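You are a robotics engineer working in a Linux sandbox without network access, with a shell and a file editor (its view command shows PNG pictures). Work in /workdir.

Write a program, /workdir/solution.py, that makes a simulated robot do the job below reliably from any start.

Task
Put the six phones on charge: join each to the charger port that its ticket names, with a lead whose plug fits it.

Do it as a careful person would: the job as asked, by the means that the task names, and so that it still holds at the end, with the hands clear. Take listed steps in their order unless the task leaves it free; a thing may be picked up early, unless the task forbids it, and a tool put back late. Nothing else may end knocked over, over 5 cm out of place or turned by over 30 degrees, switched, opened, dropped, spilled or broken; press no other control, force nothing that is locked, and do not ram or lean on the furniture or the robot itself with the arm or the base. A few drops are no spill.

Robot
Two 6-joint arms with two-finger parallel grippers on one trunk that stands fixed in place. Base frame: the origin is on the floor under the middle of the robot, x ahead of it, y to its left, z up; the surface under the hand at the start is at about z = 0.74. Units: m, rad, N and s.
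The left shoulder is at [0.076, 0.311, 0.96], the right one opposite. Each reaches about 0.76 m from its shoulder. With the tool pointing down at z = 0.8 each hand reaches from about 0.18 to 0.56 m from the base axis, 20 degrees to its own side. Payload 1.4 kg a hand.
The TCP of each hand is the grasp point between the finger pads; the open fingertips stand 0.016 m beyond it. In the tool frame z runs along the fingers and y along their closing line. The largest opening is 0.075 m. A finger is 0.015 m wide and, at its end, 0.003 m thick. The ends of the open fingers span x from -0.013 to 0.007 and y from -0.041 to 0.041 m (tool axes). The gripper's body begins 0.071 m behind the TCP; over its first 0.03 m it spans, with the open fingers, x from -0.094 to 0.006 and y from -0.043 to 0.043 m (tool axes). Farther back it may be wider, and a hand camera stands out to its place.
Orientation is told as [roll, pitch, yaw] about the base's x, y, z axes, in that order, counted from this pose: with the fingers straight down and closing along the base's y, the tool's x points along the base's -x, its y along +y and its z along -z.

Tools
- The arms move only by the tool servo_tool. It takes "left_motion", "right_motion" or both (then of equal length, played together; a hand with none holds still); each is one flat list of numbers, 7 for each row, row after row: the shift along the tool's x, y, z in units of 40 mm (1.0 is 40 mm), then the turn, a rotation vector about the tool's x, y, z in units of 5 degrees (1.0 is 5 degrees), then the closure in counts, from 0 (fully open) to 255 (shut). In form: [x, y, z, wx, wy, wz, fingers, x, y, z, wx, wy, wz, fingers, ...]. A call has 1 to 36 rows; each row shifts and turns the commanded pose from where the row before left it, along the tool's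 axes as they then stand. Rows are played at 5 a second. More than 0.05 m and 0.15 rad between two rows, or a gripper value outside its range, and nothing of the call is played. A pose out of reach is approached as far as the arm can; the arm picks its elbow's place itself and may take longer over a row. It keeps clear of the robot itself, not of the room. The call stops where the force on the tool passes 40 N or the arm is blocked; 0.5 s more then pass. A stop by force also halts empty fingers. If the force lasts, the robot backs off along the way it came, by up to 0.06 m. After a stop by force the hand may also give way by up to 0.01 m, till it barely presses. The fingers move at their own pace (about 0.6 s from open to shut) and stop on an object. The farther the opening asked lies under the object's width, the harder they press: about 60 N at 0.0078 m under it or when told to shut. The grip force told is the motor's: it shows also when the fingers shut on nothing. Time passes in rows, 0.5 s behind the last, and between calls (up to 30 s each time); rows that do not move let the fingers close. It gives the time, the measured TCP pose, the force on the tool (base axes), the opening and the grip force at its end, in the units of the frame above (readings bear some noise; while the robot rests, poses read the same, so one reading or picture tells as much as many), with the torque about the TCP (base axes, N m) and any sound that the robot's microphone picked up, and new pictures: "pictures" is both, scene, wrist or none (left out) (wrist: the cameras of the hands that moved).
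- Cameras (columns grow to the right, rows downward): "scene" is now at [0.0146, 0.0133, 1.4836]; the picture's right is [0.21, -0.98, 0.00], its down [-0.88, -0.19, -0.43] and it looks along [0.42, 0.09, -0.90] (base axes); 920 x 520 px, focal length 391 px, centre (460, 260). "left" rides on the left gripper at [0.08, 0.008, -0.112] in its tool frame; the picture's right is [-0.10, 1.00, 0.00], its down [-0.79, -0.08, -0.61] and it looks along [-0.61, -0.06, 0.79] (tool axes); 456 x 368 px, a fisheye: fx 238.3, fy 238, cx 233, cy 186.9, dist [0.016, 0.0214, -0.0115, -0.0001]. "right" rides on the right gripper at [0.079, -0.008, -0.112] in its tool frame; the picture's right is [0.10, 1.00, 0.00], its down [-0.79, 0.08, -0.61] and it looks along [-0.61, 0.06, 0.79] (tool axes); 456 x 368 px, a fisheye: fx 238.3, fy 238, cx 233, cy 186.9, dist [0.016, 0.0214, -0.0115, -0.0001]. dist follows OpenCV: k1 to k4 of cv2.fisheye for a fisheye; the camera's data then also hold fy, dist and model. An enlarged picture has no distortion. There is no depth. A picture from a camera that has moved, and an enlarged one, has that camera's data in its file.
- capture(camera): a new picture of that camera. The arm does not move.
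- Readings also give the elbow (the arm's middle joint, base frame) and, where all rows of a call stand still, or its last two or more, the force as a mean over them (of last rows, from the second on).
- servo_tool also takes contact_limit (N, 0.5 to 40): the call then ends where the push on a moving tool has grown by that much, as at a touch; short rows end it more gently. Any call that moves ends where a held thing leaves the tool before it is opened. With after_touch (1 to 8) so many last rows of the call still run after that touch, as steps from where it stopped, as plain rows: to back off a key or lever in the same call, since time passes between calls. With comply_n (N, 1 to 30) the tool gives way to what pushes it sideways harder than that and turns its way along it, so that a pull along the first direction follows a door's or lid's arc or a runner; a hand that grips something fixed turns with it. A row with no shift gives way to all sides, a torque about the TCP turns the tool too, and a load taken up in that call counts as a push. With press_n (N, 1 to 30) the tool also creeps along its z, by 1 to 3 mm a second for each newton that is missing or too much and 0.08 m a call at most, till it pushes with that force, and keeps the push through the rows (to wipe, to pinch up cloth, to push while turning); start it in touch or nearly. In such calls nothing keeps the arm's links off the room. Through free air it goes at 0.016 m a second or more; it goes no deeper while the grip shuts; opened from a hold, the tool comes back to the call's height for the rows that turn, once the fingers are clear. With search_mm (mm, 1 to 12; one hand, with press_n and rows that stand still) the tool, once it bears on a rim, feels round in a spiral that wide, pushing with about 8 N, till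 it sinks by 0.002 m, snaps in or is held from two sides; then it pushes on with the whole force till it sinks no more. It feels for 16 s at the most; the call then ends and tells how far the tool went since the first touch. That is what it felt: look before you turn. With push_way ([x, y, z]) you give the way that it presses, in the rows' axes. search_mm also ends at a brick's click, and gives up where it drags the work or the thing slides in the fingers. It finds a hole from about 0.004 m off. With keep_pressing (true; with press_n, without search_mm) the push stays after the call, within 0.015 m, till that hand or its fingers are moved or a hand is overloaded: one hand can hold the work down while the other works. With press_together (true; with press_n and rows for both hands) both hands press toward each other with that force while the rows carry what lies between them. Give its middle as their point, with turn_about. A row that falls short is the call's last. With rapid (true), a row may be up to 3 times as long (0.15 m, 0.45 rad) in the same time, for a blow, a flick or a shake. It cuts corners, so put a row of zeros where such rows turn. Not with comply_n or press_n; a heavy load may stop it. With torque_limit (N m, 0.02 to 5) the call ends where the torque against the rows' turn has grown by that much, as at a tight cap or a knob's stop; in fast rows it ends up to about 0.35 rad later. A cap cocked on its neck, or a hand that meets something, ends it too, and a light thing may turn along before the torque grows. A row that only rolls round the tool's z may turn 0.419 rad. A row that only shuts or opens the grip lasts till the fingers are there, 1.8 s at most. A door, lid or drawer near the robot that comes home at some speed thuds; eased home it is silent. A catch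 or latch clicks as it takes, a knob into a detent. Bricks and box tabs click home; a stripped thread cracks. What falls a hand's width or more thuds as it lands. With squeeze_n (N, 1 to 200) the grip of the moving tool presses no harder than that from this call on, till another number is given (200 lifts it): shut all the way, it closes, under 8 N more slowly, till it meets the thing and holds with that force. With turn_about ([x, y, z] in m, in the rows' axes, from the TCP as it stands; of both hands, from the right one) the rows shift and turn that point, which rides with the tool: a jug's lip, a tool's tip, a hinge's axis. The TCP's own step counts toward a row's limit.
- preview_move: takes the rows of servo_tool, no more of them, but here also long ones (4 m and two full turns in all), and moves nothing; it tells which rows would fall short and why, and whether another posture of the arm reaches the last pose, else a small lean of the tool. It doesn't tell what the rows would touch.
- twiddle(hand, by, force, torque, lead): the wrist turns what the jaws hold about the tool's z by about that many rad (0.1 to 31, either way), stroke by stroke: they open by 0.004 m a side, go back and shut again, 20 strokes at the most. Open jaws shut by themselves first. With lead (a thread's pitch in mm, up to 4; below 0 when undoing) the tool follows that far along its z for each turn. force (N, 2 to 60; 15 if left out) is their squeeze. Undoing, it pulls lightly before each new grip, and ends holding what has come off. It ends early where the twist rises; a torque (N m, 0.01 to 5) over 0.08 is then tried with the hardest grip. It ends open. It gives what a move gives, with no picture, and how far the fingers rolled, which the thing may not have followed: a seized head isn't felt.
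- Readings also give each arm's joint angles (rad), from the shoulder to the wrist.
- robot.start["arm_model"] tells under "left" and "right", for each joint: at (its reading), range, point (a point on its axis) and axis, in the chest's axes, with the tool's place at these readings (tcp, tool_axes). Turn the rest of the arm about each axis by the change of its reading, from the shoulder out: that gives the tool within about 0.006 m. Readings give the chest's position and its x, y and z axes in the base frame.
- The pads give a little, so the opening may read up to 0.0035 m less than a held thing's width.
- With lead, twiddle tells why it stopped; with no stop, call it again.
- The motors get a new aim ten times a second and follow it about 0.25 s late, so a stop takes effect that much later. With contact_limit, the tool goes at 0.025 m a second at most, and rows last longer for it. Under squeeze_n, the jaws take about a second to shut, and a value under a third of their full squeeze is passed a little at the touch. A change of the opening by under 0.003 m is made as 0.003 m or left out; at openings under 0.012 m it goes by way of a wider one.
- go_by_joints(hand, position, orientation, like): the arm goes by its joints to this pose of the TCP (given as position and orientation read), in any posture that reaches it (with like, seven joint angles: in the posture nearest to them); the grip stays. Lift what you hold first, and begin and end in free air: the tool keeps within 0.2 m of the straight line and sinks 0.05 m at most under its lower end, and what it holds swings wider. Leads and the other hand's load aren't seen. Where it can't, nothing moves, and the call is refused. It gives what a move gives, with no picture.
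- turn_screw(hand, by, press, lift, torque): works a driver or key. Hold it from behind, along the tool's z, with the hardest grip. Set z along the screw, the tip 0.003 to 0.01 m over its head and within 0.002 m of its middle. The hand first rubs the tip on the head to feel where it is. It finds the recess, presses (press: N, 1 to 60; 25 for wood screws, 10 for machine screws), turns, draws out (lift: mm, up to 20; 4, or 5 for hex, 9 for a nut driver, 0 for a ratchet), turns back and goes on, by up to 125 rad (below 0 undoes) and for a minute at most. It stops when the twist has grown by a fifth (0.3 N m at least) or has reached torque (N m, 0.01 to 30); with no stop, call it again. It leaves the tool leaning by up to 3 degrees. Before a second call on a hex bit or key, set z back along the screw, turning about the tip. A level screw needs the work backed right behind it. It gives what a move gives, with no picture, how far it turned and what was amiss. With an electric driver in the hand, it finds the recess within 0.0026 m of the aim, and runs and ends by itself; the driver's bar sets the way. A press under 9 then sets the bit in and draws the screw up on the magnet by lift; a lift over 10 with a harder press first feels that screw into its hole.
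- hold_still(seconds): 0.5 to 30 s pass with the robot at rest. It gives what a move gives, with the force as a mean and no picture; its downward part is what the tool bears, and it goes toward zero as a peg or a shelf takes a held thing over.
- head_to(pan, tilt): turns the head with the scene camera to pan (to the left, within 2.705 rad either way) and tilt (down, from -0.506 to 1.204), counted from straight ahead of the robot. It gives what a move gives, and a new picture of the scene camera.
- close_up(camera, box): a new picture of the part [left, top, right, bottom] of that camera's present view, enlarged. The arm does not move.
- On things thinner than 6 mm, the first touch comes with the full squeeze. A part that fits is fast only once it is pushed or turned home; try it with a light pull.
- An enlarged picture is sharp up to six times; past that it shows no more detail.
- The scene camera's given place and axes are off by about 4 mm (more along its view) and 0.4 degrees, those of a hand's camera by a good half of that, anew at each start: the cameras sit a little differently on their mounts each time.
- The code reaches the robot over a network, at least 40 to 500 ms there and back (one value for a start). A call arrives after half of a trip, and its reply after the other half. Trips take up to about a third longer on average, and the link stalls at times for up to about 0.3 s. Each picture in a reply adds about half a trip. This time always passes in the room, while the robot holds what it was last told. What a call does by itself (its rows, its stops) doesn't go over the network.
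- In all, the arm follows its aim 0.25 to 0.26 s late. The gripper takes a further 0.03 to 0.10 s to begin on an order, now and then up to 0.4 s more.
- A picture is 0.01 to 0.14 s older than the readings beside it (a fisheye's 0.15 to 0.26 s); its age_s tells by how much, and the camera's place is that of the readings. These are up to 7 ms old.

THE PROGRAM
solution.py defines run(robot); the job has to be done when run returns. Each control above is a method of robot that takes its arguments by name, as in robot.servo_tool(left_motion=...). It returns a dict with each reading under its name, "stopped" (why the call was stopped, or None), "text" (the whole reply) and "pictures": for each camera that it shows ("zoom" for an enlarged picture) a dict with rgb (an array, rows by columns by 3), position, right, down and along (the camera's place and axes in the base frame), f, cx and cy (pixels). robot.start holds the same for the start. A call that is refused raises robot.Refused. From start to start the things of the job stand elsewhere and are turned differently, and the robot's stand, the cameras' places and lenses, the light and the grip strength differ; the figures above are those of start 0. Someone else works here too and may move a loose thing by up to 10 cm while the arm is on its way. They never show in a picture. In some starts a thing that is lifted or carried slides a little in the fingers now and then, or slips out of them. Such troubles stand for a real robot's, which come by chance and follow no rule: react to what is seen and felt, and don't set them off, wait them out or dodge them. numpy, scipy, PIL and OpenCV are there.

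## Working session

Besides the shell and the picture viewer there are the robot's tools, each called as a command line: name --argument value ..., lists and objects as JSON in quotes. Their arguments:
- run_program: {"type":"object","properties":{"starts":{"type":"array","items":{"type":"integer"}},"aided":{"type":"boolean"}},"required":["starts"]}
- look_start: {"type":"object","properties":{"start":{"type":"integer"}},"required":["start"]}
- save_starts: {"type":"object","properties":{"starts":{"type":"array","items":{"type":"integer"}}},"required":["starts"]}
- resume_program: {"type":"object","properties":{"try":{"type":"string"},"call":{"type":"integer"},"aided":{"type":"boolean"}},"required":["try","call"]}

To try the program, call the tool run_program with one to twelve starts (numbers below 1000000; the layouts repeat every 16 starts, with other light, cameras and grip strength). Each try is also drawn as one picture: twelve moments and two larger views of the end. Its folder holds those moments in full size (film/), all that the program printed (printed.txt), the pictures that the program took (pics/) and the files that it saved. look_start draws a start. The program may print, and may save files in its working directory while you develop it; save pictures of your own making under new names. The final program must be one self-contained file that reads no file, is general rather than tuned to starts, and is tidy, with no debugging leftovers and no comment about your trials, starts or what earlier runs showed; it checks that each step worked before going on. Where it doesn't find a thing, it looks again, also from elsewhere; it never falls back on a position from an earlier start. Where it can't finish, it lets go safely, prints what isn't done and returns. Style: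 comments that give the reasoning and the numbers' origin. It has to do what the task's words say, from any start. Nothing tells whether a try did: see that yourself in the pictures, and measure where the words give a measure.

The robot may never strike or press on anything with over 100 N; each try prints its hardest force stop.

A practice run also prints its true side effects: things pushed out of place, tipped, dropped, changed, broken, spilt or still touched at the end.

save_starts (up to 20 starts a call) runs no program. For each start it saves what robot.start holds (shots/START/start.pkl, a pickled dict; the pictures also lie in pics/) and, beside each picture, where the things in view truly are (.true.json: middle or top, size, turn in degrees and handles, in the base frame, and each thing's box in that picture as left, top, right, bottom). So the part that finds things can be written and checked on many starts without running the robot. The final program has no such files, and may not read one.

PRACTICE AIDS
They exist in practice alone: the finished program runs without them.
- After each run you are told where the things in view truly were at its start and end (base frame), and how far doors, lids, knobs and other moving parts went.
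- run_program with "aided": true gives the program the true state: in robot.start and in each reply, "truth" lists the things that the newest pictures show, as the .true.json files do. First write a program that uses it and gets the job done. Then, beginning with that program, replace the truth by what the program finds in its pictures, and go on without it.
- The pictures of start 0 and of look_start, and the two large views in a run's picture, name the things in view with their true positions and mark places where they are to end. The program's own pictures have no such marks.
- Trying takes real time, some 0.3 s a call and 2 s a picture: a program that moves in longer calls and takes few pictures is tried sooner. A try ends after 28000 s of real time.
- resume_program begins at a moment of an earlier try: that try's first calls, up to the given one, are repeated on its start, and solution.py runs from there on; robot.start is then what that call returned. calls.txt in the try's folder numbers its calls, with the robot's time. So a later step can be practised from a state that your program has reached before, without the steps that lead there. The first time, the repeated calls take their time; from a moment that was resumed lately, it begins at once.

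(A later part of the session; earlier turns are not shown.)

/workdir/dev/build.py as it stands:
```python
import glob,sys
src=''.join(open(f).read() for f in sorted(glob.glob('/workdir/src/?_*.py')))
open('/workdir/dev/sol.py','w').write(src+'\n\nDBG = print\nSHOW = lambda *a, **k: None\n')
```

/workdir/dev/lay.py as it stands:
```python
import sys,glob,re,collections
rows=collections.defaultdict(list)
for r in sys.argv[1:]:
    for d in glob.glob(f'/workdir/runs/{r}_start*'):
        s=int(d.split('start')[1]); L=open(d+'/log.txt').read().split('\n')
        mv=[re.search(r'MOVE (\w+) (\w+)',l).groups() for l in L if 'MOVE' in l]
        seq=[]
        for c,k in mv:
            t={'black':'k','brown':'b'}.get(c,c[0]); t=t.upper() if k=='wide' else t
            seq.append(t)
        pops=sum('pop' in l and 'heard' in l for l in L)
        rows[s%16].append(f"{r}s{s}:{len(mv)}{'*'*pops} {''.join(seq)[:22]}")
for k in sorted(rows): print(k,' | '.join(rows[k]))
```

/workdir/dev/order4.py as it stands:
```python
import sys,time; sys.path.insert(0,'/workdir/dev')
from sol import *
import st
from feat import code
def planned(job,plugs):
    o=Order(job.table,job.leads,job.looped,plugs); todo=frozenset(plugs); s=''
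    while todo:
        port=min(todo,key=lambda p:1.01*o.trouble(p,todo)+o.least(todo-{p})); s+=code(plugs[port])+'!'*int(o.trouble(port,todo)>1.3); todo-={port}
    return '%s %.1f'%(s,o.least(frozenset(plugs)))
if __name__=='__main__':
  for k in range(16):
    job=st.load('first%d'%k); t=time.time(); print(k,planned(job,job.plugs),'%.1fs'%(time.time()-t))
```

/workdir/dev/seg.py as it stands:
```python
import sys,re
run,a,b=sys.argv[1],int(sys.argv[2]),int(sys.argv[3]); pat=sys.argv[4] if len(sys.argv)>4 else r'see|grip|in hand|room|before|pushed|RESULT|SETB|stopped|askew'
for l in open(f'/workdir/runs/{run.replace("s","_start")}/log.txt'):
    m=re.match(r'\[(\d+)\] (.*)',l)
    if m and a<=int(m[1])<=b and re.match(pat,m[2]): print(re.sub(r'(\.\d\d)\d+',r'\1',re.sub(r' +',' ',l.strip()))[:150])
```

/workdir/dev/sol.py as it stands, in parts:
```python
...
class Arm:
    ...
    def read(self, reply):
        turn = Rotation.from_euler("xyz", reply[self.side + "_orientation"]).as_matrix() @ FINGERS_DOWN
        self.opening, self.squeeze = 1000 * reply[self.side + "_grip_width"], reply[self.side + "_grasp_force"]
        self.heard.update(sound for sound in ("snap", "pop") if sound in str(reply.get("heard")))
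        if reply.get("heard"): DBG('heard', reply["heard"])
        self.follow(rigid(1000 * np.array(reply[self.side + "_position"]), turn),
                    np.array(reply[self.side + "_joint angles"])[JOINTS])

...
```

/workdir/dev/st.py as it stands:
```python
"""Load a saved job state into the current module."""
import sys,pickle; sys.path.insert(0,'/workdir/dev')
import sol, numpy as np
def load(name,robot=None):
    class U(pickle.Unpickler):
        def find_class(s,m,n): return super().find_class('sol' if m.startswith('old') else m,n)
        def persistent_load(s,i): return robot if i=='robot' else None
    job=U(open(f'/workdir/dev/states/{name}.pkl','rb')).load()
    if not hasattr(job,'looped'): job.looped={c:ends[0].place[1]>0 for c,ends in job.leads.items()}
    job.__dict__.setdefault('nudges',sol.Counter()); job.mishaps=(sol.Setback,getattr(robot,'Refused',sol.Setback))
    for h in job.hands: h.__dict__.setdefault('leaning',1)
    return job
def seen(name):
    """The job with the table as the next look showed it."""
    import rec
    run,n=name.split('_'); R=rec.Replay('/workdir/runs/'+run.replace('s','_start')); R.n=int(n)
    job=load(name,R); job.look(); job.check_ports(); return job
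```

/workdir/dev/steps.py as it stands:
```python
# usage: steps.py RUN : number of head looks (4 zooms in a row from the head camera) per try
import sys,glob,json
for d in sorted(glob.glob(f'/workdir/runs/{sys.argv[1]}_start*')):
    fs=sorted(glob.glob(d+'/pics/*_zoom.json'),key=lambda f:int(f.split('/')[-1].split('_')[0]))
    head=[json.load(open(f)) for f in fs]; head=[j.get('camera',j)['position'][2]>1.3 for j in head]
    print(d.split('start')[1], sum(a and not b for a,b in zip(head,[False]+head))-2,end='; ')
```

```bash
cd /workdir; python3 dev/lay.py 042 043 048 049 054 055 060 061 2>&1 | sed 's/ | /\n   /g' | cut -c1-60 | awk '{printf "%s%s", ($0 ~ /^[0-9]/ ? "\n" : ""), $0}' | sed 's/   */  /g' | sed -E 's/0([0-9][0-9])s[0-9]+:/\1:/g'; echo; python3 dev/steps.py 053 2>&1 | tail -14 | cut -c1-100; python3 dev/steps.py 059 2>&1 | tail -14 | cut -c1-100; python3 dev/order4.py
```

```text
0 42:12 pWBYywbPTKkt  49:12 pWBYywbPTKkt  61:13 WBYywbPpKTtTk
1 42:13 wWYbyBPptkTKK  43:13 wWYbyBPptkTKK  48:13 wWYbyBPptkTKK  48:12 wWYbyBPptkTK  55:12 wWPptkTKYbyB  61:15 wWPptTBYybKKKKk
2 42:12 wPpWKtTkbBYy  49:12 wPpWKtTkbBYy
3 42:16 WBwpYybbPTktPbpK  43:17 WBwYyppPbTkKtpppP  48:14 WBwpYybTkKtPpp  49:14 WBwYyppPbTktpK  54:15 WBwpYybbTkKtPpP  54:26 WBwYybPTktppWppppKpppp  55:14 WBwYybbPTktppK  60:13 TktwpPBWWKYyb  60:12 TktpWBwbPKYy  61:13 pWBbwPktTKYyy
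4 42:14 PtpKTTTkWBwYby  43:31 PtTpKkkkkkkWBwYbykkkkk  48:14 PtpKTTTkWBwYby  48:14 PtpKTTTkWBwYby  61:14 tTPpWBwYbyKkkK
5 42:15 WBwYybPtpppTKkk  43:14 WBwYybPtppTKkk  48:16* WBwYybPtppWTpKkk  49:18 WBwYybPtpppppTpKkk  54:15 WBwYybPtpppTKkk  55:13 tpWBwPTYybKkk  55:13 tpWBwPTYybKkk  55:13 tpWBwPTYybKkk
6 42:13 pWBbwTTkKtPYy  49:15 pWBbwTTkKtttPYy  54:17 pkKtTWWWKBwPTTYyb  55:13 pWBbwTTkKtPYy  60:14 WBwpPTTkKttYby  60:22 TpWBwPPPWpYybkKKKttttt  60:13 ktTpWBwPKYbby  61:45 pWBwYybTTktKKtPKPPPPPP
7 42:18 WTktwPpKYybbbBwwBB  43:55 kTtYybbbwwwwWWWWBBBPKp  48:18* WTktwPpKYyBBBBBbwb  48:15 kWwtPpKTYyBbBBB  49:13 WTwkPtpKYybbB  54:18* WwYybBBBBwBktPTpPK  54:51** WTktwPpKYyBbbBbbbbbbBB  55:27* wtPWWWppTYKkbyBBbbBYYY  55:16 WwYytPpkKTBbbBbw  55:17 wWYyTkPtpKbbbBBBB  60:13 WwyBbbYTktPpK  60:13 WwbBYyyTktPpK  60:14 WBwybYTPpppKkt  60:12 WTktwPpKBbyY  61:12 WwBYybkTPtpK
8 42:12 pWBwPYybTktK  49:12 pWBwPYybTktK  54:12 pWBwPYybTktK
9 42:13 pWybBBwYPtKkT  43:12 pWBwPyYbtKkT  48:12 pWBwPyYbtKkT  48:12 pWBwPyYbtKkT  61:19 ybwpWBBWBPYKktttttT
10 43:12 wpPWKtkTYybB  49:12 wPpWKtTkYybB  61:16* wpPWKkYybBtKTTTK
11 43:12 BwWbPpTKktYy  49:12 BwWbPpTKktYy  54:12 BwWbPpTKktYy  55:12 WBwbYyPpTKkt
12 42:14 PtpTWwWkKbBBYy  43:16 PtpTWwWPkKbBBBYy  48:15 PtpTWwWkKbBBBYy  49:15 PtpTWwWkKbBBBYy  54:15 PtpTWwWkKbBBBYy  54:15 PtpTWwWkKbBBBYy  61:15 PtpTWWwybYBBBkK
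13 43:13 PtpTWybBwwYKk  49:13 PtpTWybBwwYKk  54:14 PtpTWybBwwwYKk  61:12 PtpTWBybwYKk
14 42:12 wPpWybYBTtKk  43:12 wPpWybYBTtKk  48:12 wPpWybYBTtKk  55:15 tPpTwWWWybYBKkk  61:15 tPTpwWWWByYbKKk
15 43:14 wpPWBYbyTKkttt  49:13 wpPWBYbyTKktp  54:22* wpPWBYbyTKktptttKttppp  55:21 wpPPWBYbyTKkttttttttt  60:14 wpWPBYbyKTtkkk  60:16* wWPTkKtpKKppBYby  60:14 wpWPBYbyKtkTTT  61:12 PWpwBbKkYytT
144 12; 145 12; 146 12; 147 15; 148 12; 149 15; 151 17; 153 12; 154 12; 156 15; 158 12; 159 15; 
240 12; 241 13; 242 14; 243 16; 244 14; 245 13; 246 50; 247 42; 248 12; 249 12; 250 13; 251 13; 
0 WBYw!byPpKtTk 6.5 0.7s
1 wPWptTBYyb!Kk! 7.8 0.6s
2 wpWPTktKBYby 3.9 0.7s
3 wP!TktpBW!KYyb! 9.8 0.6s
4 tpPKTkWBwYby 4.3 0.6s
5 tpWBwPTYyb!Kk 5.2 0.6s
6 pWBwYbyktPT!K! 9.1 0.6s
7 WwB!Y!yb!TP!p!kt!K 15.5 0.6s
8 pWBwPYyb!TktK 5.8 0.7s
9 ybw!pWB!PY!KtTk 9.8 0.7s
10 wPpW!KTtkYByb! 8.6 0.7s
11 WBwYbyPp!ktTK 6.4 0.7s
12 PtpkT!KWwBYyb 7.4 0.7s
13 PTtWpByb!w!Y!Kk! 10.1 0.7s
14 t!PTWpwkKBYby 4.1 0.6s
15 PWp!wBYbyKtTk 5.1 0.7s
```

```bash
cd /workdir; cat dev/sheet.py; ls runs/061_start326/ov | awk -F_ '$1>=515 && $1<=800' | tr '\n' ' '; python3 dev/seg.py 061s326 515 730 'see|grip|in hand|room|SETB|MOVE|NOTE'
```

```text
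import sys,glob,cv2,numpy as np
# usage: sheet.py cols height run:n,n,... (overlay pictures by call number)
ims=[]; H=int(sys.argv[2])
for a in sys.argv[3:]:
    run,ns=a.split(':'); d='/workdir/runs/'+run.replace('s','_start')
    for n in ns.split(','):
        for f in sorted(glob.glob(f'{d}/ov/{int(n):04d}*')):
            im=cv2.imread(f); im=cv2.resize(im,(im.shape[1]*H//im.shape[0],H)); cv2.putText(im,f.split('/')[-1][:-4],(5,15),0,.5,(0,255,255),1); ims.append(im)
W=max(i.shape[1] for i in ims); ims=[np.pad(i,((0,0),(0,W-i.shape[1]),(0,0))) for i in ims]
c=int(sys.argv[1]); ims+=[ims[0]*0]*(-len(ims)%c)
cv2.imwrite('/workdir/v/a.png',np.vstack([np.hstack(ims[k:k+c]) for k in range(0,len(ims),c)]))
[515] MOVE pink wide plug [-70. 120.] 8 charger port 6 ['l'] q1.33 land 9 slide 0 room 7
[519] see pink wide plug share 0.90 [-3. 0.11 -4.48 -0.74 14.28 -0.54] first 0.90
[521] see pink wide plug share 0.93 [ 0.53 1.07 -0.77 -0.17 2.04 -0.4 ] first 0.93
[524] see pink wide plug share 0.89 [ 1.43 -2.44 0.67 -0.15 -1.69 0.13] first 0.89
[527] grip 14.8 55.8
[528] in hand share 0.82 [ -0.68 0.09 1.05 -0.64 -14.03 0.04] first 0.46
[530] in hand share 0.96 [ 1.77 0.09 -1.09 -0.06 -0.7 0.41] first 0.96
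[534] in hand share 0.96 [ 1.67 0.08 -1.03 -0.05 -0.64 0.33] first 0.96
[534] room 3.07 tilt 21.14 roll 0.58
[534] SETBACK the pink wide plug sits badly in the fingers
[545] MOVE black wide plug [-128. 370.] 6 charger port 4 ['l'] q1.42 land 0 slide 0 room 7
[549] see black wide plug share 0.88 [ 1.07 0.98 -0.7 -0.41 -2.54 -0.39] first 0.88
[551] see black wide plug share 0.79 [-0.08 -0.07 -0.68 0.41 0.34 0.17] first 0.79
[555] grip 14.8 56.5
[556] in hand share 0.75 [ 1. 0.05 -0.59 -0.42 0.44 -0.55] first 0.75
[558] in hand share 0.81 [ 1.03 -0.06 -0.51 0.14 0.8 0.43] first 0.81
[562] in hand share 0.92 [ 0.11 0.02 -0.14 0.07 1.3 0.56] first 0.92
[562] room 14.54 tilt 29.83 roll 0.40
[579] MOVE pink wide plug [-153. -64.] -29 charger port 6 ['l', 'r'] q1.34 land -30 slide 20 room 0
[583] see pink wide plug share 0.88 [-0.61 -0.65 0.79 34.55 -0.2 0.13] first 0.58
[585] see pink wide plug share 1.00 [-0.21 -0.01 0.03 -0.19 -0.08 0.18] first 1.00
[588] see pink wide plug share 0.20 [ 2.84 -2.8 1.39 -0.38 0.48 -2.49] first 0.20
[588] SETBACK the pink wide plug is not where it was seen
[595] MOVE pink wide plug [-138. -75.] -37 charger port 6 ['l', 'r'] q1.22 land -3 slide 21 room 4
[599] see pink wide plug share 0.87 [-1.72 -0.29 1.15 28.28 0.93 0.01] first 0.63
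[601] see pink wide plug share 0.94 [-0.46 -0.28 -0.3 0.22 -0.12 0.24] first 0.94
[604] see pink wide plug share 0.92 [ 1.28 -0.14 0.4 0.08 0.08 -0.26] first 0.92
[607] grip 12.8 55.7
[608] in hand share 0.73 [ 1.9 -0.27 0.84 37.79 -0.17 0.36] first 0.18
[610] in hand share 0.88 [-0.75 0.03 0.38 3.53 -0.72 -0.11] first 0.88
[613] SETBACK the pink wide plug is on its side or has slipped
[624] MOVE pink wide plug [-119. -134.] -42 charger port 6 ['l', 'r'] q1.32 land 0 slide 0 room 7
[628] see pink wide plug share 0.88 [-1.18 -0.38 0.89 39.01 -0.11 0.08] first 0.59
[630] see pink wide plug share 0.99 [-0.56 -0.02 -0.33 0.13 0.16 -0.02] first 0.99
[634] grip 12.8 54.5
[635] in hand share 0.85 [ 3.59 -0.2 0.78 42.67 -1.01 0.48] first 0.21
[637] in hand share 0.96 [-1.67 0.18 0.42 1.91 0.31 -0.87] first 0.96
[640] SETBACK the pink wide plug is on its side or has slipped
[651] MOVE pink wide plug [-160. -72.] -53 charger port 6 ['l', 'r'] q1.21 land 0 slide 12 room 7
[651] NOTE tow left [-173. -50.] [-28. 35.] 10
[658] NOTE tow grip 2.9 8.2
[667] MOVE pink wide plug [-197. -42.] -94 charger port 6 ['l'] q1.49 land 0 slide 0 room 7
[671] see pink wide plug share 0.88 [ 1.36 0.12 1.78 47.32 1.51 0.3 ] first 0.34
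[673] see pink wide plug share 1.00 [-0.79 -0.89 -0.33 -0.01 0.19 0.08] first 1.00
[677] grip 12.4 55.7
[678] in hand share 0.86 [ 2.47 -0.24 1.51 46.8 -0.71 0.28] first 0.10
[680] in hand share 0.98 [-0.74 0.18 0.17 1.32 0.23 -0.79] first 0.98
[683] SETBACK the pink wide plug is on its side or has slipped
[694] MOVE pink wide plug [-123. -114.] -23 charger port 6 ['l', 'r'] q1.27 land 0 slide 7 room 7
[694] NOTE tow right [-149. -100.] [-33. 73.] 4 DANGLE
[701] NOTE tow grip 2.9 9.9
[710] MOVE pink wide plug [-180. -54.] -78 charger port 6 ['l'] q1.48 land 0 slide 0 room 7
[714] see pink wide plug share 0.88 [-0.39 -1.04 2.77 59.72 3.26 -0.48] first 0.20
[716] see pink wide plug share 1.00 [ 0.05 -0.21 -0.25 0.11 -0.26 0.44] first 1.00
[720] grip 11.9 55.9
[721] in hand share 0.72 [ 4.78 -0.47 1.51 54.11 -1.13 0.68] first 0.17
[723] in hand share 0.78 [ 0.98 0.02 -0.15 2.52 -0.95 -0.49] first 0.78
[726] SETBACK the pink wide plug is on its side or has slipped
```

```bash
cd /workdir; python3 dev/sheet.py 4 330 061s326:519,534,583,585,599,608,628,671,714,716,721,723
```

```text
(no output)
```

View /workdir/v/a.png

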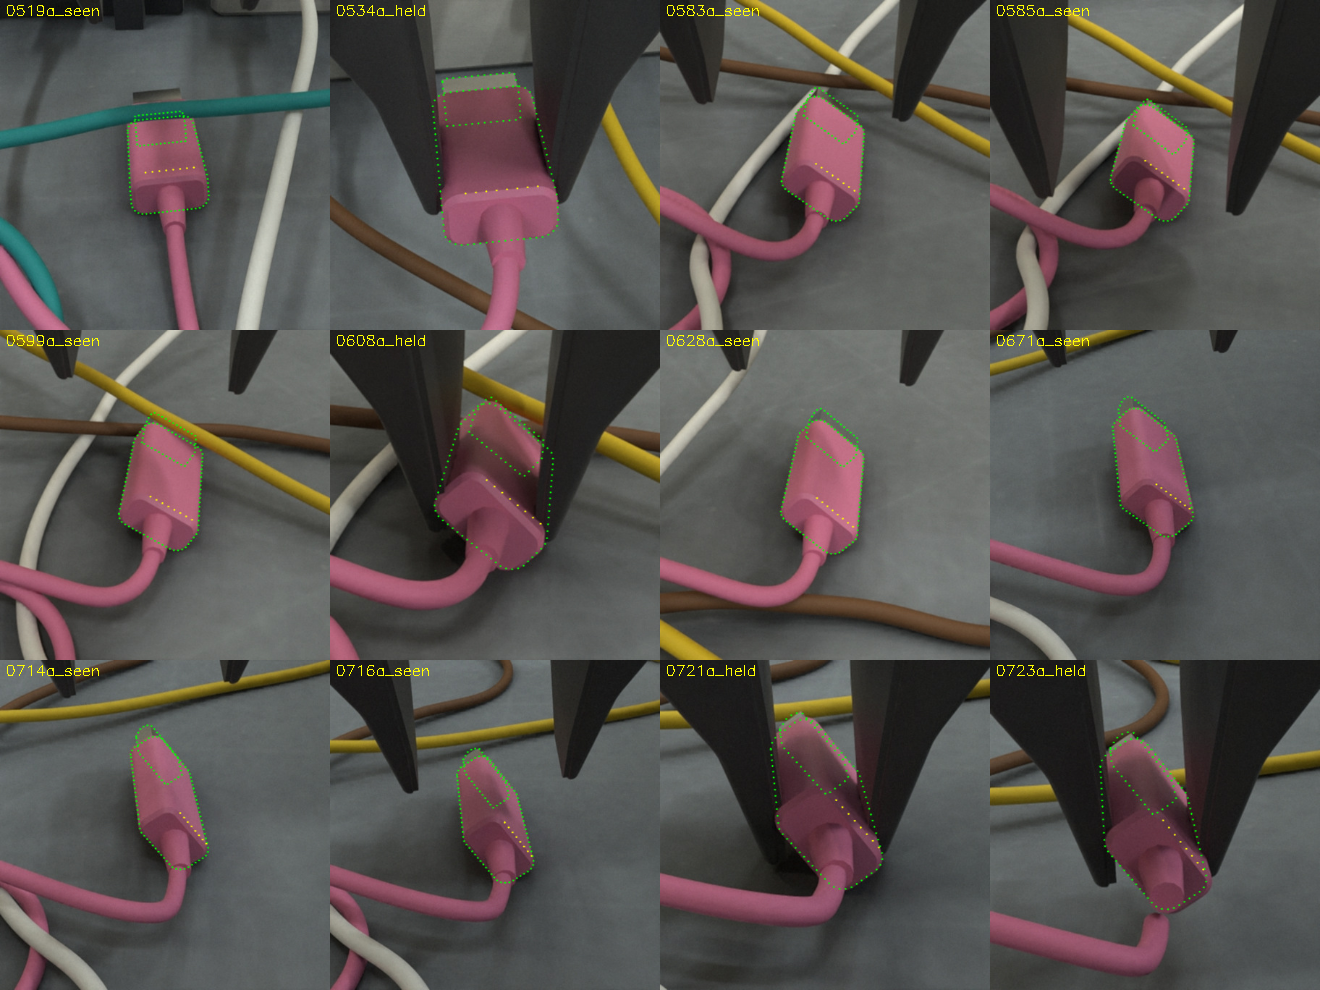

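```bash
cd /workdir; python3 - <<'E'
import glob,re,collections
for d in sorted(glob.glob('runs/0[3-6]*_start*')):
    try: L=open(d+'/log.txt').read().split('\n')
    except: continue
    out=[]; roll=0; cur=None
    for l in L:
        if 'MOVE' in l: cur=re.search(r'MOVE (\w+ \w+)',l)[1]; roll=0; n=l.split(']')[0][1:]
        m=re.search(r'see .* share [\d.]+ \[(.*?)\]',l)
        if m:
            v=[float(x) for x in m[1].split()]; roll+=v[3]
        m=re.search(r'\] grip ([\d.]+)',l)
        if m and cur and 'pin' not in cur and (abs(roll)>17 or float(m[1])<{'wide':13.4,'small':9.5}[cur.split()[1]] and float(m[1])>5):
            out.append(f"{n}:{cur.split()[0][:2]}{cur.split()[1][0]} r{roll:.0f} o{m[1]}")
    if out: print(d[5:].replace('_start','s'),len(out),' | '.join(out[:5]))
E
```

```text
035s33 1 447:blw r-2 o12.6
035s37 6 215:tes r-7 o6.6 | 581:tes r-0 o6.6 | 620:tes r-1 o9.4 | 643:tes r48 o9.4 | 705:tes r23 o10.5
035s39 1 496:blw r-24 o14.8
035s41 2 601:brw r-58 o8.0 | 629:brw r-63 o7.6
039s37 1 35:tes r46 o9.700000000000001
049s131 1 521:blw r26 o14.9
054s163 1 384:blw r23 o14.8
054s167 17 768:brw r42 o12.200000000000001 | 795:yes r-47 o9.4 | 841:yes r-82 o6.5 | 888:yes r97 o6.5 | 967:yes r103 o6.5
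054s173 1 398:whs r-42 o9.5
060s255 1 385:blw r29 o12.200000000000001
061s321 1 453:blw r-1 o12.6
061s326 1 454:tes r-27 o11.0
```

```bash
cd /workdir; cat runs/04[2389]_start*/log.txt runs/05[45]_start*/log.txt runs/06[01]_start*/log.txt | grep SETBACK | sed -E 's/^\[[0-9]+\] SETBACK //; s/(black|white|teal|pink|brown|yellow) //; s/(wide|small|pin) plug/P/; s/(phone|charger port) [0-9].*//' | sort | uniq -c | sort -rn; for d in runs/04[2389]_start* runs/05[45]_start* runs/06[01]_start*; do grep -B1 "sits badly" $d/log.txt | grep room | sed -E 's/(\.[0-9])[0-9]+/\1/g' | tr '\n' ';' | sed "s|^|${d#runs/} |; s/$/\n/"; done | grep room | cut -c1-200
```

```text
     39 the P is on its side or has slipped
     36 the arm was held back
     30 the fingers did not close on one cord
     21 the P is not where it was seen
     20 the fingers closed on something else than the P
     16 a cord is caught on the P
     10 neither the P nor its cord can be reached
      8 the arm was stopped
      6 the P sits badly in the fingers
      6 the P does not go into 
043_start84 [946] room -1.5 tilt 21.6 roll 0.4;
043_start87 [505] room 4.1 tilt 18.4 roll -1.3;
061_start324 [445] room 27.0 tilt 50.1 roll 0.6;
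061_start326 [411] room 14.4 tilt 53.9 roll -0.1;[534] room 3.0 tilt 21.1 roll 0.5;
061_start329 [218] room 3.8 tilt 13.3 roll -0.2;
```

```bash
cd /workdir; sed -n '/def next_port/,/def approach/p' src_053/h_job.py; sed -n '/^def cover/,/^class Job/p' src_053/h_job.py | head -40; cat dev/feat.py | head -70; grep -n "pitch\|PITCH\|SPACING" src/b_station.py | head
```

```text
    def next_port(self, plugs):
        """The first step of the order in which the plugs are least hemmed in when their turn comes."""
        solids = {port: self.head.station.plug_in(port) for port in plugs}
        above = {port: {other for other in plugs if other is not port
                        and clearance(plug.grasp(), plug.shape.width + SPARE, solids[other]) < 3}
                 for port, plug in plugs.items()}
        on_top = {port: self.table.lying_on(plug) for port, plug in plugs.items()}
        near = {port: ramp(plug.middle[0], -100, -30) for port, plug in plugs.items()}

        @cache
        def effect(colour, loose, port):
            """How much a lead with these ends loose covers a port's plug, and what else speaks against taking it."""
            plug, points = plugs[port], self.course(colour, loose, plugs)
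            if colour != plug.colour:  # leads that lie on its cord get dragged along; half done ones get plaited
                dragged = ramp(on_top[port][colour], 0, 3) * sum(0.5 + near[end] for end in loose)
                return cover(points, plug), dragged + 0.1 * (len(loose) == 1) * (1 + sum(near[end] for end in loose))
            if points is self.table.cords[colour]:
                return 0, 0
            return cover(points, plug), 0.5 * near[port]  # the second plug creeps forward

        def trouble(port, todo):
            """Plugs near the station count most, as there is least room, and none at all under another plug."""
            covered, other = np.sum([effect(colour, todo & set(ends), port) for colour, ends in self.leads.items()], 0)
            return covered * (1 + covered) / 2 * (1 + near[port]) + other + 10 * bool(above[port] - todo)

        @cache
        def least(todo):
            return min((trouble(port, todo) + least(todo - {port}) for port in todo), default=0)

        todo = frozenset(plugs)
        turn = min(self.tries[port] // 6 for port in plugs)  # after six tries the others go first
        DBG('plan %.1f' % least(todo))
        return min((port for port in plugs if self.tries[port] // 6 == turn),
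                   key=lambda port: trouble(port, todo) + least(todo - {port}) + 0.01 * trouble(port, todo))

    def approach(self, plug, clutter, askew, leeway):
def cover(points, plug):
    """How much cords, given by a point for each mm, are in the way at a plug: 1 for one that
    lies across it, and more for one that lies along it, as the fingers cannot get past that."""
    x, y, _ = (carry(inverse(plug.footing()), points)).T
    return np.exp(-((x - 4) / 40) ** 2 - (y / 25) ** 2).sum() / 44


def trailed(chain, shifts):
    """Where a limp chain of points comes to lie when its first one is moved, for each of the shifts."""
    chains, lengths = np.tile(chain, (len(shifts), 1, 1)), np.linalg.norm(np.diff(chain, axis=0), axis=1)
    for _ in range(10):
        chains[:, 0] += shifts / 10
        for k, length in enumerate(lengths):
            link = chains[:, k + 1] - chains[:, k]
            chains[:, k + 1] = chains[:, k] + link * length / (np.linalg.norm(link, axis=1, keepdims=True) + 1e-9)
    return chains


class Job:
import sys,glob,re,pickle,collections; sys.path.insert(0,'/workdir/dev')
from sol import *
from scipy.spatial import cKDTree
import st
def code(p):
    t={'black':'k','brown':'b'}.get(p.colour,p.colour[0]); return t.upper() if p.kind=='wide' else t
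def runs(lo=35):
    out=[]
    for f in sorted(glob.glob('/workdir/runs/*/log.txt')):
        r,s=re.search(r'(\d+)_start(\d+)',f).groups()
        if int(r)<lo: continue
        seq=''
        for l in open(f):
            m=re.search(r'MOVE (\w+) (\w+)',l)
            if m and 'reseat' not in l:
                t={'black':'k','brown':'b'}.get(m[1],m[1][0]); seq+=t.upper() if m[2]=='wide' else t
        if len(set(seq))==12: out.append((r,int(s),seq))
    return out+[('059',246,'pkKKtTTTTWWPTWWWBb'+'YyWWWwwwwwwwwww'),('059',247,'WwYytPPTTpppppp'+'Kk'+'BBBBBBBBbbbbbbbbbbbb')]
import os
CREEP=float(os.environ.get('CREEP',1))
class Model:
    def __init__(s,job,plugs):
        s.job,s.plugs=job,plugs; t=job.table
        s.by={code(p):port for port,p in plugs.items()}
        solids={port:job.head.station.plug_in(port) for port in plugs}
        s.above={port:{o for o in plugs if o is not port and clearance(p.grasp(),p.shape.width+SPARE,solids[o])<3} for port,p in plugs.items()}
        s.near={port:float(ramp(p.middle[0],-100,-30)) for port,p in plugs.items()}
        s.line,s.sway,s.top={}, {}, {}
        for port,p in plugs.items():
            places=t.cord_behind(p,60) or [p.footing()]
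            line=np.array([carry(q,[(2,0,2),(0,0,2)]) for q in places]).reshape(-1,3); tang=np.repeat([q[:3,0] for q in places],2,0)
            arc=2.*np.arange(len(line)); shift=port.place-p.middle
            lat=np.abs(np.cross(tang,shift)[:,2])*(1-arc/280)
            s.line[port]=line; s.sway[port]=np.minimum(lat+30*ramp(arc,150,50),100)/60
            s.top[port]={c:sample(m,t.cells(line)[None])[0]>.7 for c,m in t.masks.items() if c!=p.colour}
        s.crept={}; s.mate={}
        for ends in job.leads.values():
            for a,b in (ends,ends[::-1]):
                p=plugs[a]; s.mate[a]=b
                (_,side,_),(ahead,across,_)=carry(inverse(p.footing()),np.array([plugs[b].middle,b.place]))
                sh=ramp(ahead,20,125)*(side*across<0)*CREEP
                s.crept[a]=Plug(p.colour,p.kind,rigid(30*sh*p.pose[:3,0])@swung(p.pose,p.middle,turned(Z,np.sign(side)*65*DEG*sh)))
        s.course=cache(lambda colour,loose: job.course(colour,loose,plugs))
        s.parts=cache(s.parts); s.drag=cache(s.drag)
    def plug(s,port,todo): return s.plugs[port] if s.mate[port] in todo else s.crept[port]
    def nearness(s,port,todo): return float(ramp(s.plug(port,todo).middle[0],-100,-30))
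    def parts(s,colour,loose,port,p):
        pts=s.course(colour,loose); now=pts is s.job.table.cords[colour]
        if colour==p.colour: return np.array([0,0,0 if now else cover(pts,p),not now,0,0])
        if now: return np.array([0,cover(pts,p),0,0,0,0])
        d=cKDTree(pts[:,:2]).query(s.line[port][:,:2])[0]
        wrap=(s.sway[port]*np.exp(-(d/12)**2)).sum()/11
        return np.array([cover(pts,p),0,0,0,min(wrap,2.5),len(loose)==1])
    def drag(s,port,victim):
        v=s.plugs[victim]
        if v.colour==s.plugs[port].colour: return 0.
        on=s.top[port][v.colour]
        return min(float((on*s.sway[port]*ramp(np.linalg.norm(s.line[port]-v.middle,axis=1),280,60)).sum()/2.5),2.5)
    NAMES='cp cp2 cp*near c0 cown second second*near near wrap half drag drag*near drag2 late*drag above near2*second turned'.split()
    def features(s,order):
        todo=frozenset(s.plugs); F={}; got=collections.Counter(); late=collections.Counter()
        for ch in order:
            port=s.by[ch]; n=s.nearness(port,todo)
            cp,c0,cown,second,wrap,half=sum(s.parts(c,todo&set(e),port,s.plug(port,todo)) for c,e in s.job.leads.items())
            d=min(got[port],3)
            F[ch]=[cp,cp*cp,cp*n,c0,cown,second,second*n,n,wrap,half,d,d*n,d*d,d*(12-len(todo))/12,bool(s.above[port]-todo),second*n*n*n,ramp(abs(heading(s.plug(port,todo).pose))/DEG,40,90)]
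            todo-={port}
            for v in todo: got[v]+=s.drag(port,v)
        return F
def models():
7:PORT_PITCH = 34.0
45:        self.charger = [Port(f"charger port {k + 1}", "wide", (2.5 - k) * PORT_PITCH) for k in range(6)]
```

```bash
cd /workdir; grep -l "handed over" runs/0[456]*_start*/log.txt | sed 's/runs.//; s/.log.txt//; s/_start/s/' | tr '\n' ' '; echo; grep -h -B12 "handed over" runs/0[456]*_start*/log.txt | grep MOVE | cut -c1-120 | head; sed -n '/def obstacles/,/^$/p;/def plug_in/,/^$/p' src/b_station.py; sed -n '/^def turned/,/^$/p;/^def heading/,/^$/p' src/a_geom.py; cat dev/resume.py dev/resume.txt; cat dev/dump.py
```

```text
042s76 043s92 048s108 049s140 052s84 054s172 054s188 055s195 055s215 060s295 061s324 061s332 
[201] MOVE white wide plug [ -40. -120.] 18 charger port 1 ['r'] q1.48 land 0 slide 0 room 7  
[47] MOVE pink wide plug [-59.  96.] -3 charger port 6 ['l'] q1.50 land 0 slide 0 room 7  
[189] MOVE white wide plug [ -40. -120.] 18 charger port 1 ['r'] q1.48 land 0 slide 0 room 7  
[205] MOVE white wide plug [ -40. -120.] 18 charger port 1 ['r'] q1.47 land 0 slide 0 room 7  
[204] MOVE white wide plug [ -40. -120.] 18 charger port 1 ['r'] q1.48 land 0 slide 0 room 7  
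[214] MOVE black pin plug [-27. 231.] -63 phone 2 from the left ['l'] q0.95 land 0 slide 0 room 7  HOLD4/0
[194] MOVE white wide plug [ -40. -120.] 18 charger port 1 ['r'] q1.47 land 0 slide 0 room 7  
[219] MOVE white wide plug [ -40. -120.] 18 charger port 1 ['r'] q1.48 land 0 slide 0 room 7  
[441] MOVE pink small plug [-119.   14.] 95 phone 3 from the left ['r'] q1.48 land -12 slide 31 room 6  
[230] MOVE pink small plug [-157.  121.] 108 phone 3 from the left ['r'] q1.49 land 18 slide 0 room 7  
    def obstacles(self):
        """Points on what the fingers can run into: the top edge of the charger and the phones, the
        cradles' posts, which stand out by 8 mm on either side of a phone's port, and the plugs that are in."""
        ys = np.arange(-450.0, 450, 2)
        aside = np.abs(ys[:, None] - [port.place[1] for port in self.phones]).min(1)
        tops = np.where(np.abs(ys) < CHARGER_HALF, CHARGER_TOP, PHONE_TOP)
        edge = np.c_[-8 * ((aside > 17) & (aside < 32)), ys, tops]
        return np.vstack([edge] + [self.plug_in(port) for port in self.filled()])

    def plug_in(port):
        """Points on the plug that sits, or will sit, in a port, with its stiff sleeve."""
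        shape = SHAPES[port.kind]
        body = corners(np.arange(-shape.length, 0, 4), np.array([-0.5, 0, 0.5]) * shape.width, (-4, 4))
        return port.place + np.vstack([body, corners(-shape.length - np.array([4, 8]), (-2.5, 2.5), (-2.5, 2.5))])

def turned(axis, angle):
    return rigid(turn=Rotation.from_rotvec(np.multiply(axis, angle)).as_matrix())

def heading(pose):
    return np.arctan2(pose[1, 0], pose[0, 0])

import sys,time,glob,re; sys.path.insert(0,'/workdir/dev')
import sol,st,dbg
from rec import Rec
def run(robot):
    t=robot.start['time']; names=open('/workdir/dev/resume.txt').read().split()
    def when(name):
        run,n=name.split('_')
        return next(float(l.split()[1]) for l in open('/workdir/runs/%s/calls.txt'%run.replace('s','_start')) if l.split()[:1]==[n])
    name=min(names,key=lambda name:abs(when(name)-t)); print(name,t,when(name))
    robot=Rec(robot); dbg.install(robot,log=open('log.txt','w')); job=st.load(name,robot); job.letdowns.clear()
    job.work(); sol.DBG('DONE',len(job.head.station.filled()))
055s215_635 055s215_788 055s195_543
"""usage: dump.py module run...  Replays runs; saves the job's state before each look and what each look showed."""
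import sys,pickle,importlib,os; sys.path.insert(0,'/workdir/dev')
import numpy as np, rec
M=importlib.import_module(sys.argv[1]); M.DBG=lambda *a:None; M.SHOW=lambda *a:None
class P(pickle.Pickler):
    def persistent_id(s,o):
        if isinstance(o,rec.Replay): return 'robot'
        if isinstance(o,M.Table): return 'none'
for run in sys.argv[2:]:
    R=rec.Replay(run); name=os.path.basename(run).replace('_start','s'); steps=[]
    class Job(M.Job): pass
    job=M.Job(R); faces=[]
    def hook(view,mat,colour,face,hidden,_f=M.__dict__.setdefault('_sa',M.strange_area)):
        a=_f(view,mat,colour,face,hidden); shown=view.cover([face])>view.cover(hidden)
        if shown.any():
            r,c=np.nonzero(shown); box=(slice(max(r.min()-25,0),r.max()+25),slice(max(c.min()-25,0),c.max()+25))
            faces.append(dict(n=R.n,rgb=view.rgb[box].astype(np.uint8),mat=mat,colour=colour,shown=shown[box],scale=view.f/np.linalg.norm(face.mean(0)-view.pose[:3,3]),area=a))
        return a
    M.strange_area=hook; devs=[]
    def move(self,*goals,_f=M.__dict__.setdefault('_mv',M.Arm.move),**kw):
        fr=sys._getframe(1); before=self.pose
        try: _f(self,*goals,**kw)
        finally: devs.append((R.n,fr.f_code.co_name,fr.f_lineno,kw.get('hold',3),self.side,self.pose[:3,3]-goals[-1][:3,3],M.as_six(M.inverse(goals[-1])@self.pose)[3:],goals[-1][:3,3]-before[:3,3],goals[-1][:3,3]))
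    M.Arm.move=move
    def look(self,_f=M.__dict__.setdefault('_lk',M.Job.look)):
        if sys._getframe(1).f_code.co_name=='work':
            keep=job.head.overview.rgb; job.head.overview.rgb=None
            with open(f'dev/states/{name}_{R.n}.pkl','wb') as f: P(f).dump(job)
            job.head.overview.rgb=keep
        _f(self)
    def next_port(self,plugs,_f=M.__dict__.setdefault('_np',M.Job.next_port)):
        port=_f(self,plugs)
        steps.append(dict(n=R.n-4,filled={p.name:p.colour for p in job.head.station.filled()},leads={c:[(p.name,p.kind,p.place[1]) for p in ps] for c,ps in job.leads.items()},cords={c:p.astype(np.float32) for c,p in job.table.cords.items()},chosen=port.name,
            plugs={port.name:(p.colour,p.kind,p.pose.copy(),p.quality) for port,p in plugs.items()}))
        return port
    M.Job.look=look; M.Job.next_port=next_port
    try:
        job.prepare(); job.work()
    except SystemExit as e: print(name,e)
    pickle.dump(faces,open(f'dev/states/{name}_faces.pkl','wb'))
    pickle.dump(devs,open(f'dev/states/{name}_devs.pkl','wb'))
    pickle.dump(steps,open(f'dev/states/{name}_steps.pkl','wb')); print(name,len(steps),R.n,flush=True)
```

```bash
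cd /workdir; cp -r src src_061; python3 dev/build.py; cp dev/sol.py dev/sol061.py; time python3 dev/dump.py sol runs/061_start326 2>&1 | tail -3; ls dev/states | grep -E "061s326|054s167|054s173|060s255" | tr '\n' ' '; cat dev/st.py
```

```text
061s326 45 1564
061s326_1000.pkl 061s326_1025.pkl 061s326_1050.pkl 061s326_1094.pkl 061s326_1118.pkl 061s326_116.pkl 061s326_1161.pkl 061s326_1206.pkl 061s326_1231.pkl 061s326_1274.pkl 061s326_1318.pkl 061s326_1352.pkl 061s326_1396.pkl 061s326_1439.pkl 061s326_1472.pkl 061s326_150.pkl 061s326_1516.pkl 061s326_1560.pkl 061s326_191.pkl 061s326_228.pkl 061s326_267.pkl 061s326_301.pkl 061s326_317.pkl 061s326_353.pkl 061s326_390.pkl 061s326_418.pkl 061s326_43.pkl 061s326_434.pkl 061s326_450.pkl 061s326_511.pkl 061s326_541.pkl 061s326_575.pkl 061s326_591.pkl 061s326_620.pkl 061s326_647.pkl 061s326_663.pkl 061s326_690.pkl 061s326_706.pkl 061s326_733.pkl 061s326_780.pkl 061s326_805.pkl 061s326_82.pkl 061s326_832.pkl 061s326_877.pkl 061s326_910.pkl 061s326_955.pkl 061s326_devs.pkl 061s326_faces.pkl 061s326_steps.pkl """Load a saved job state into the current module."""
import sys,pickle; sys.path.insert(0,'/workdir/dev')
import sol, numpy as np
def load(name,robot=None):
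    class U(pickle.Unpickler):
        def find_class(s,m,n): return super().find_class('sol' if m.startswith('old') else m,n)
        def persistent_load(s,i): return robot if i=='robot' else None
    job=U(open(f'/workdir/dev/states/{name}.pkl','rb')).load()
    if not hasattr(job,'looped'): job.looped={c:ends[0].place[1]>0 for c,ends in job.leads.items()}
    job.__dict__.setdefault('nudges',sol.Counter()); job.mishaps=(sol.Setback,getattr(robot,'Refused',sol.Setback))
    for h in job.hands: h.__dict__.setdefault('leaning',1)
    return job
def seen(name):
    """The job with the table as the next look showed it."""
    import rec
    run,n=name.split('_'); R=rec.Replay('/workdir/runs/'+run.replace('s','_start')); R.n=int(n)
    job=load(name,R); job.look(); job.check_ports(); return job
real	2m39.378s
user	2m39.848s
sys	0m1.208s
```

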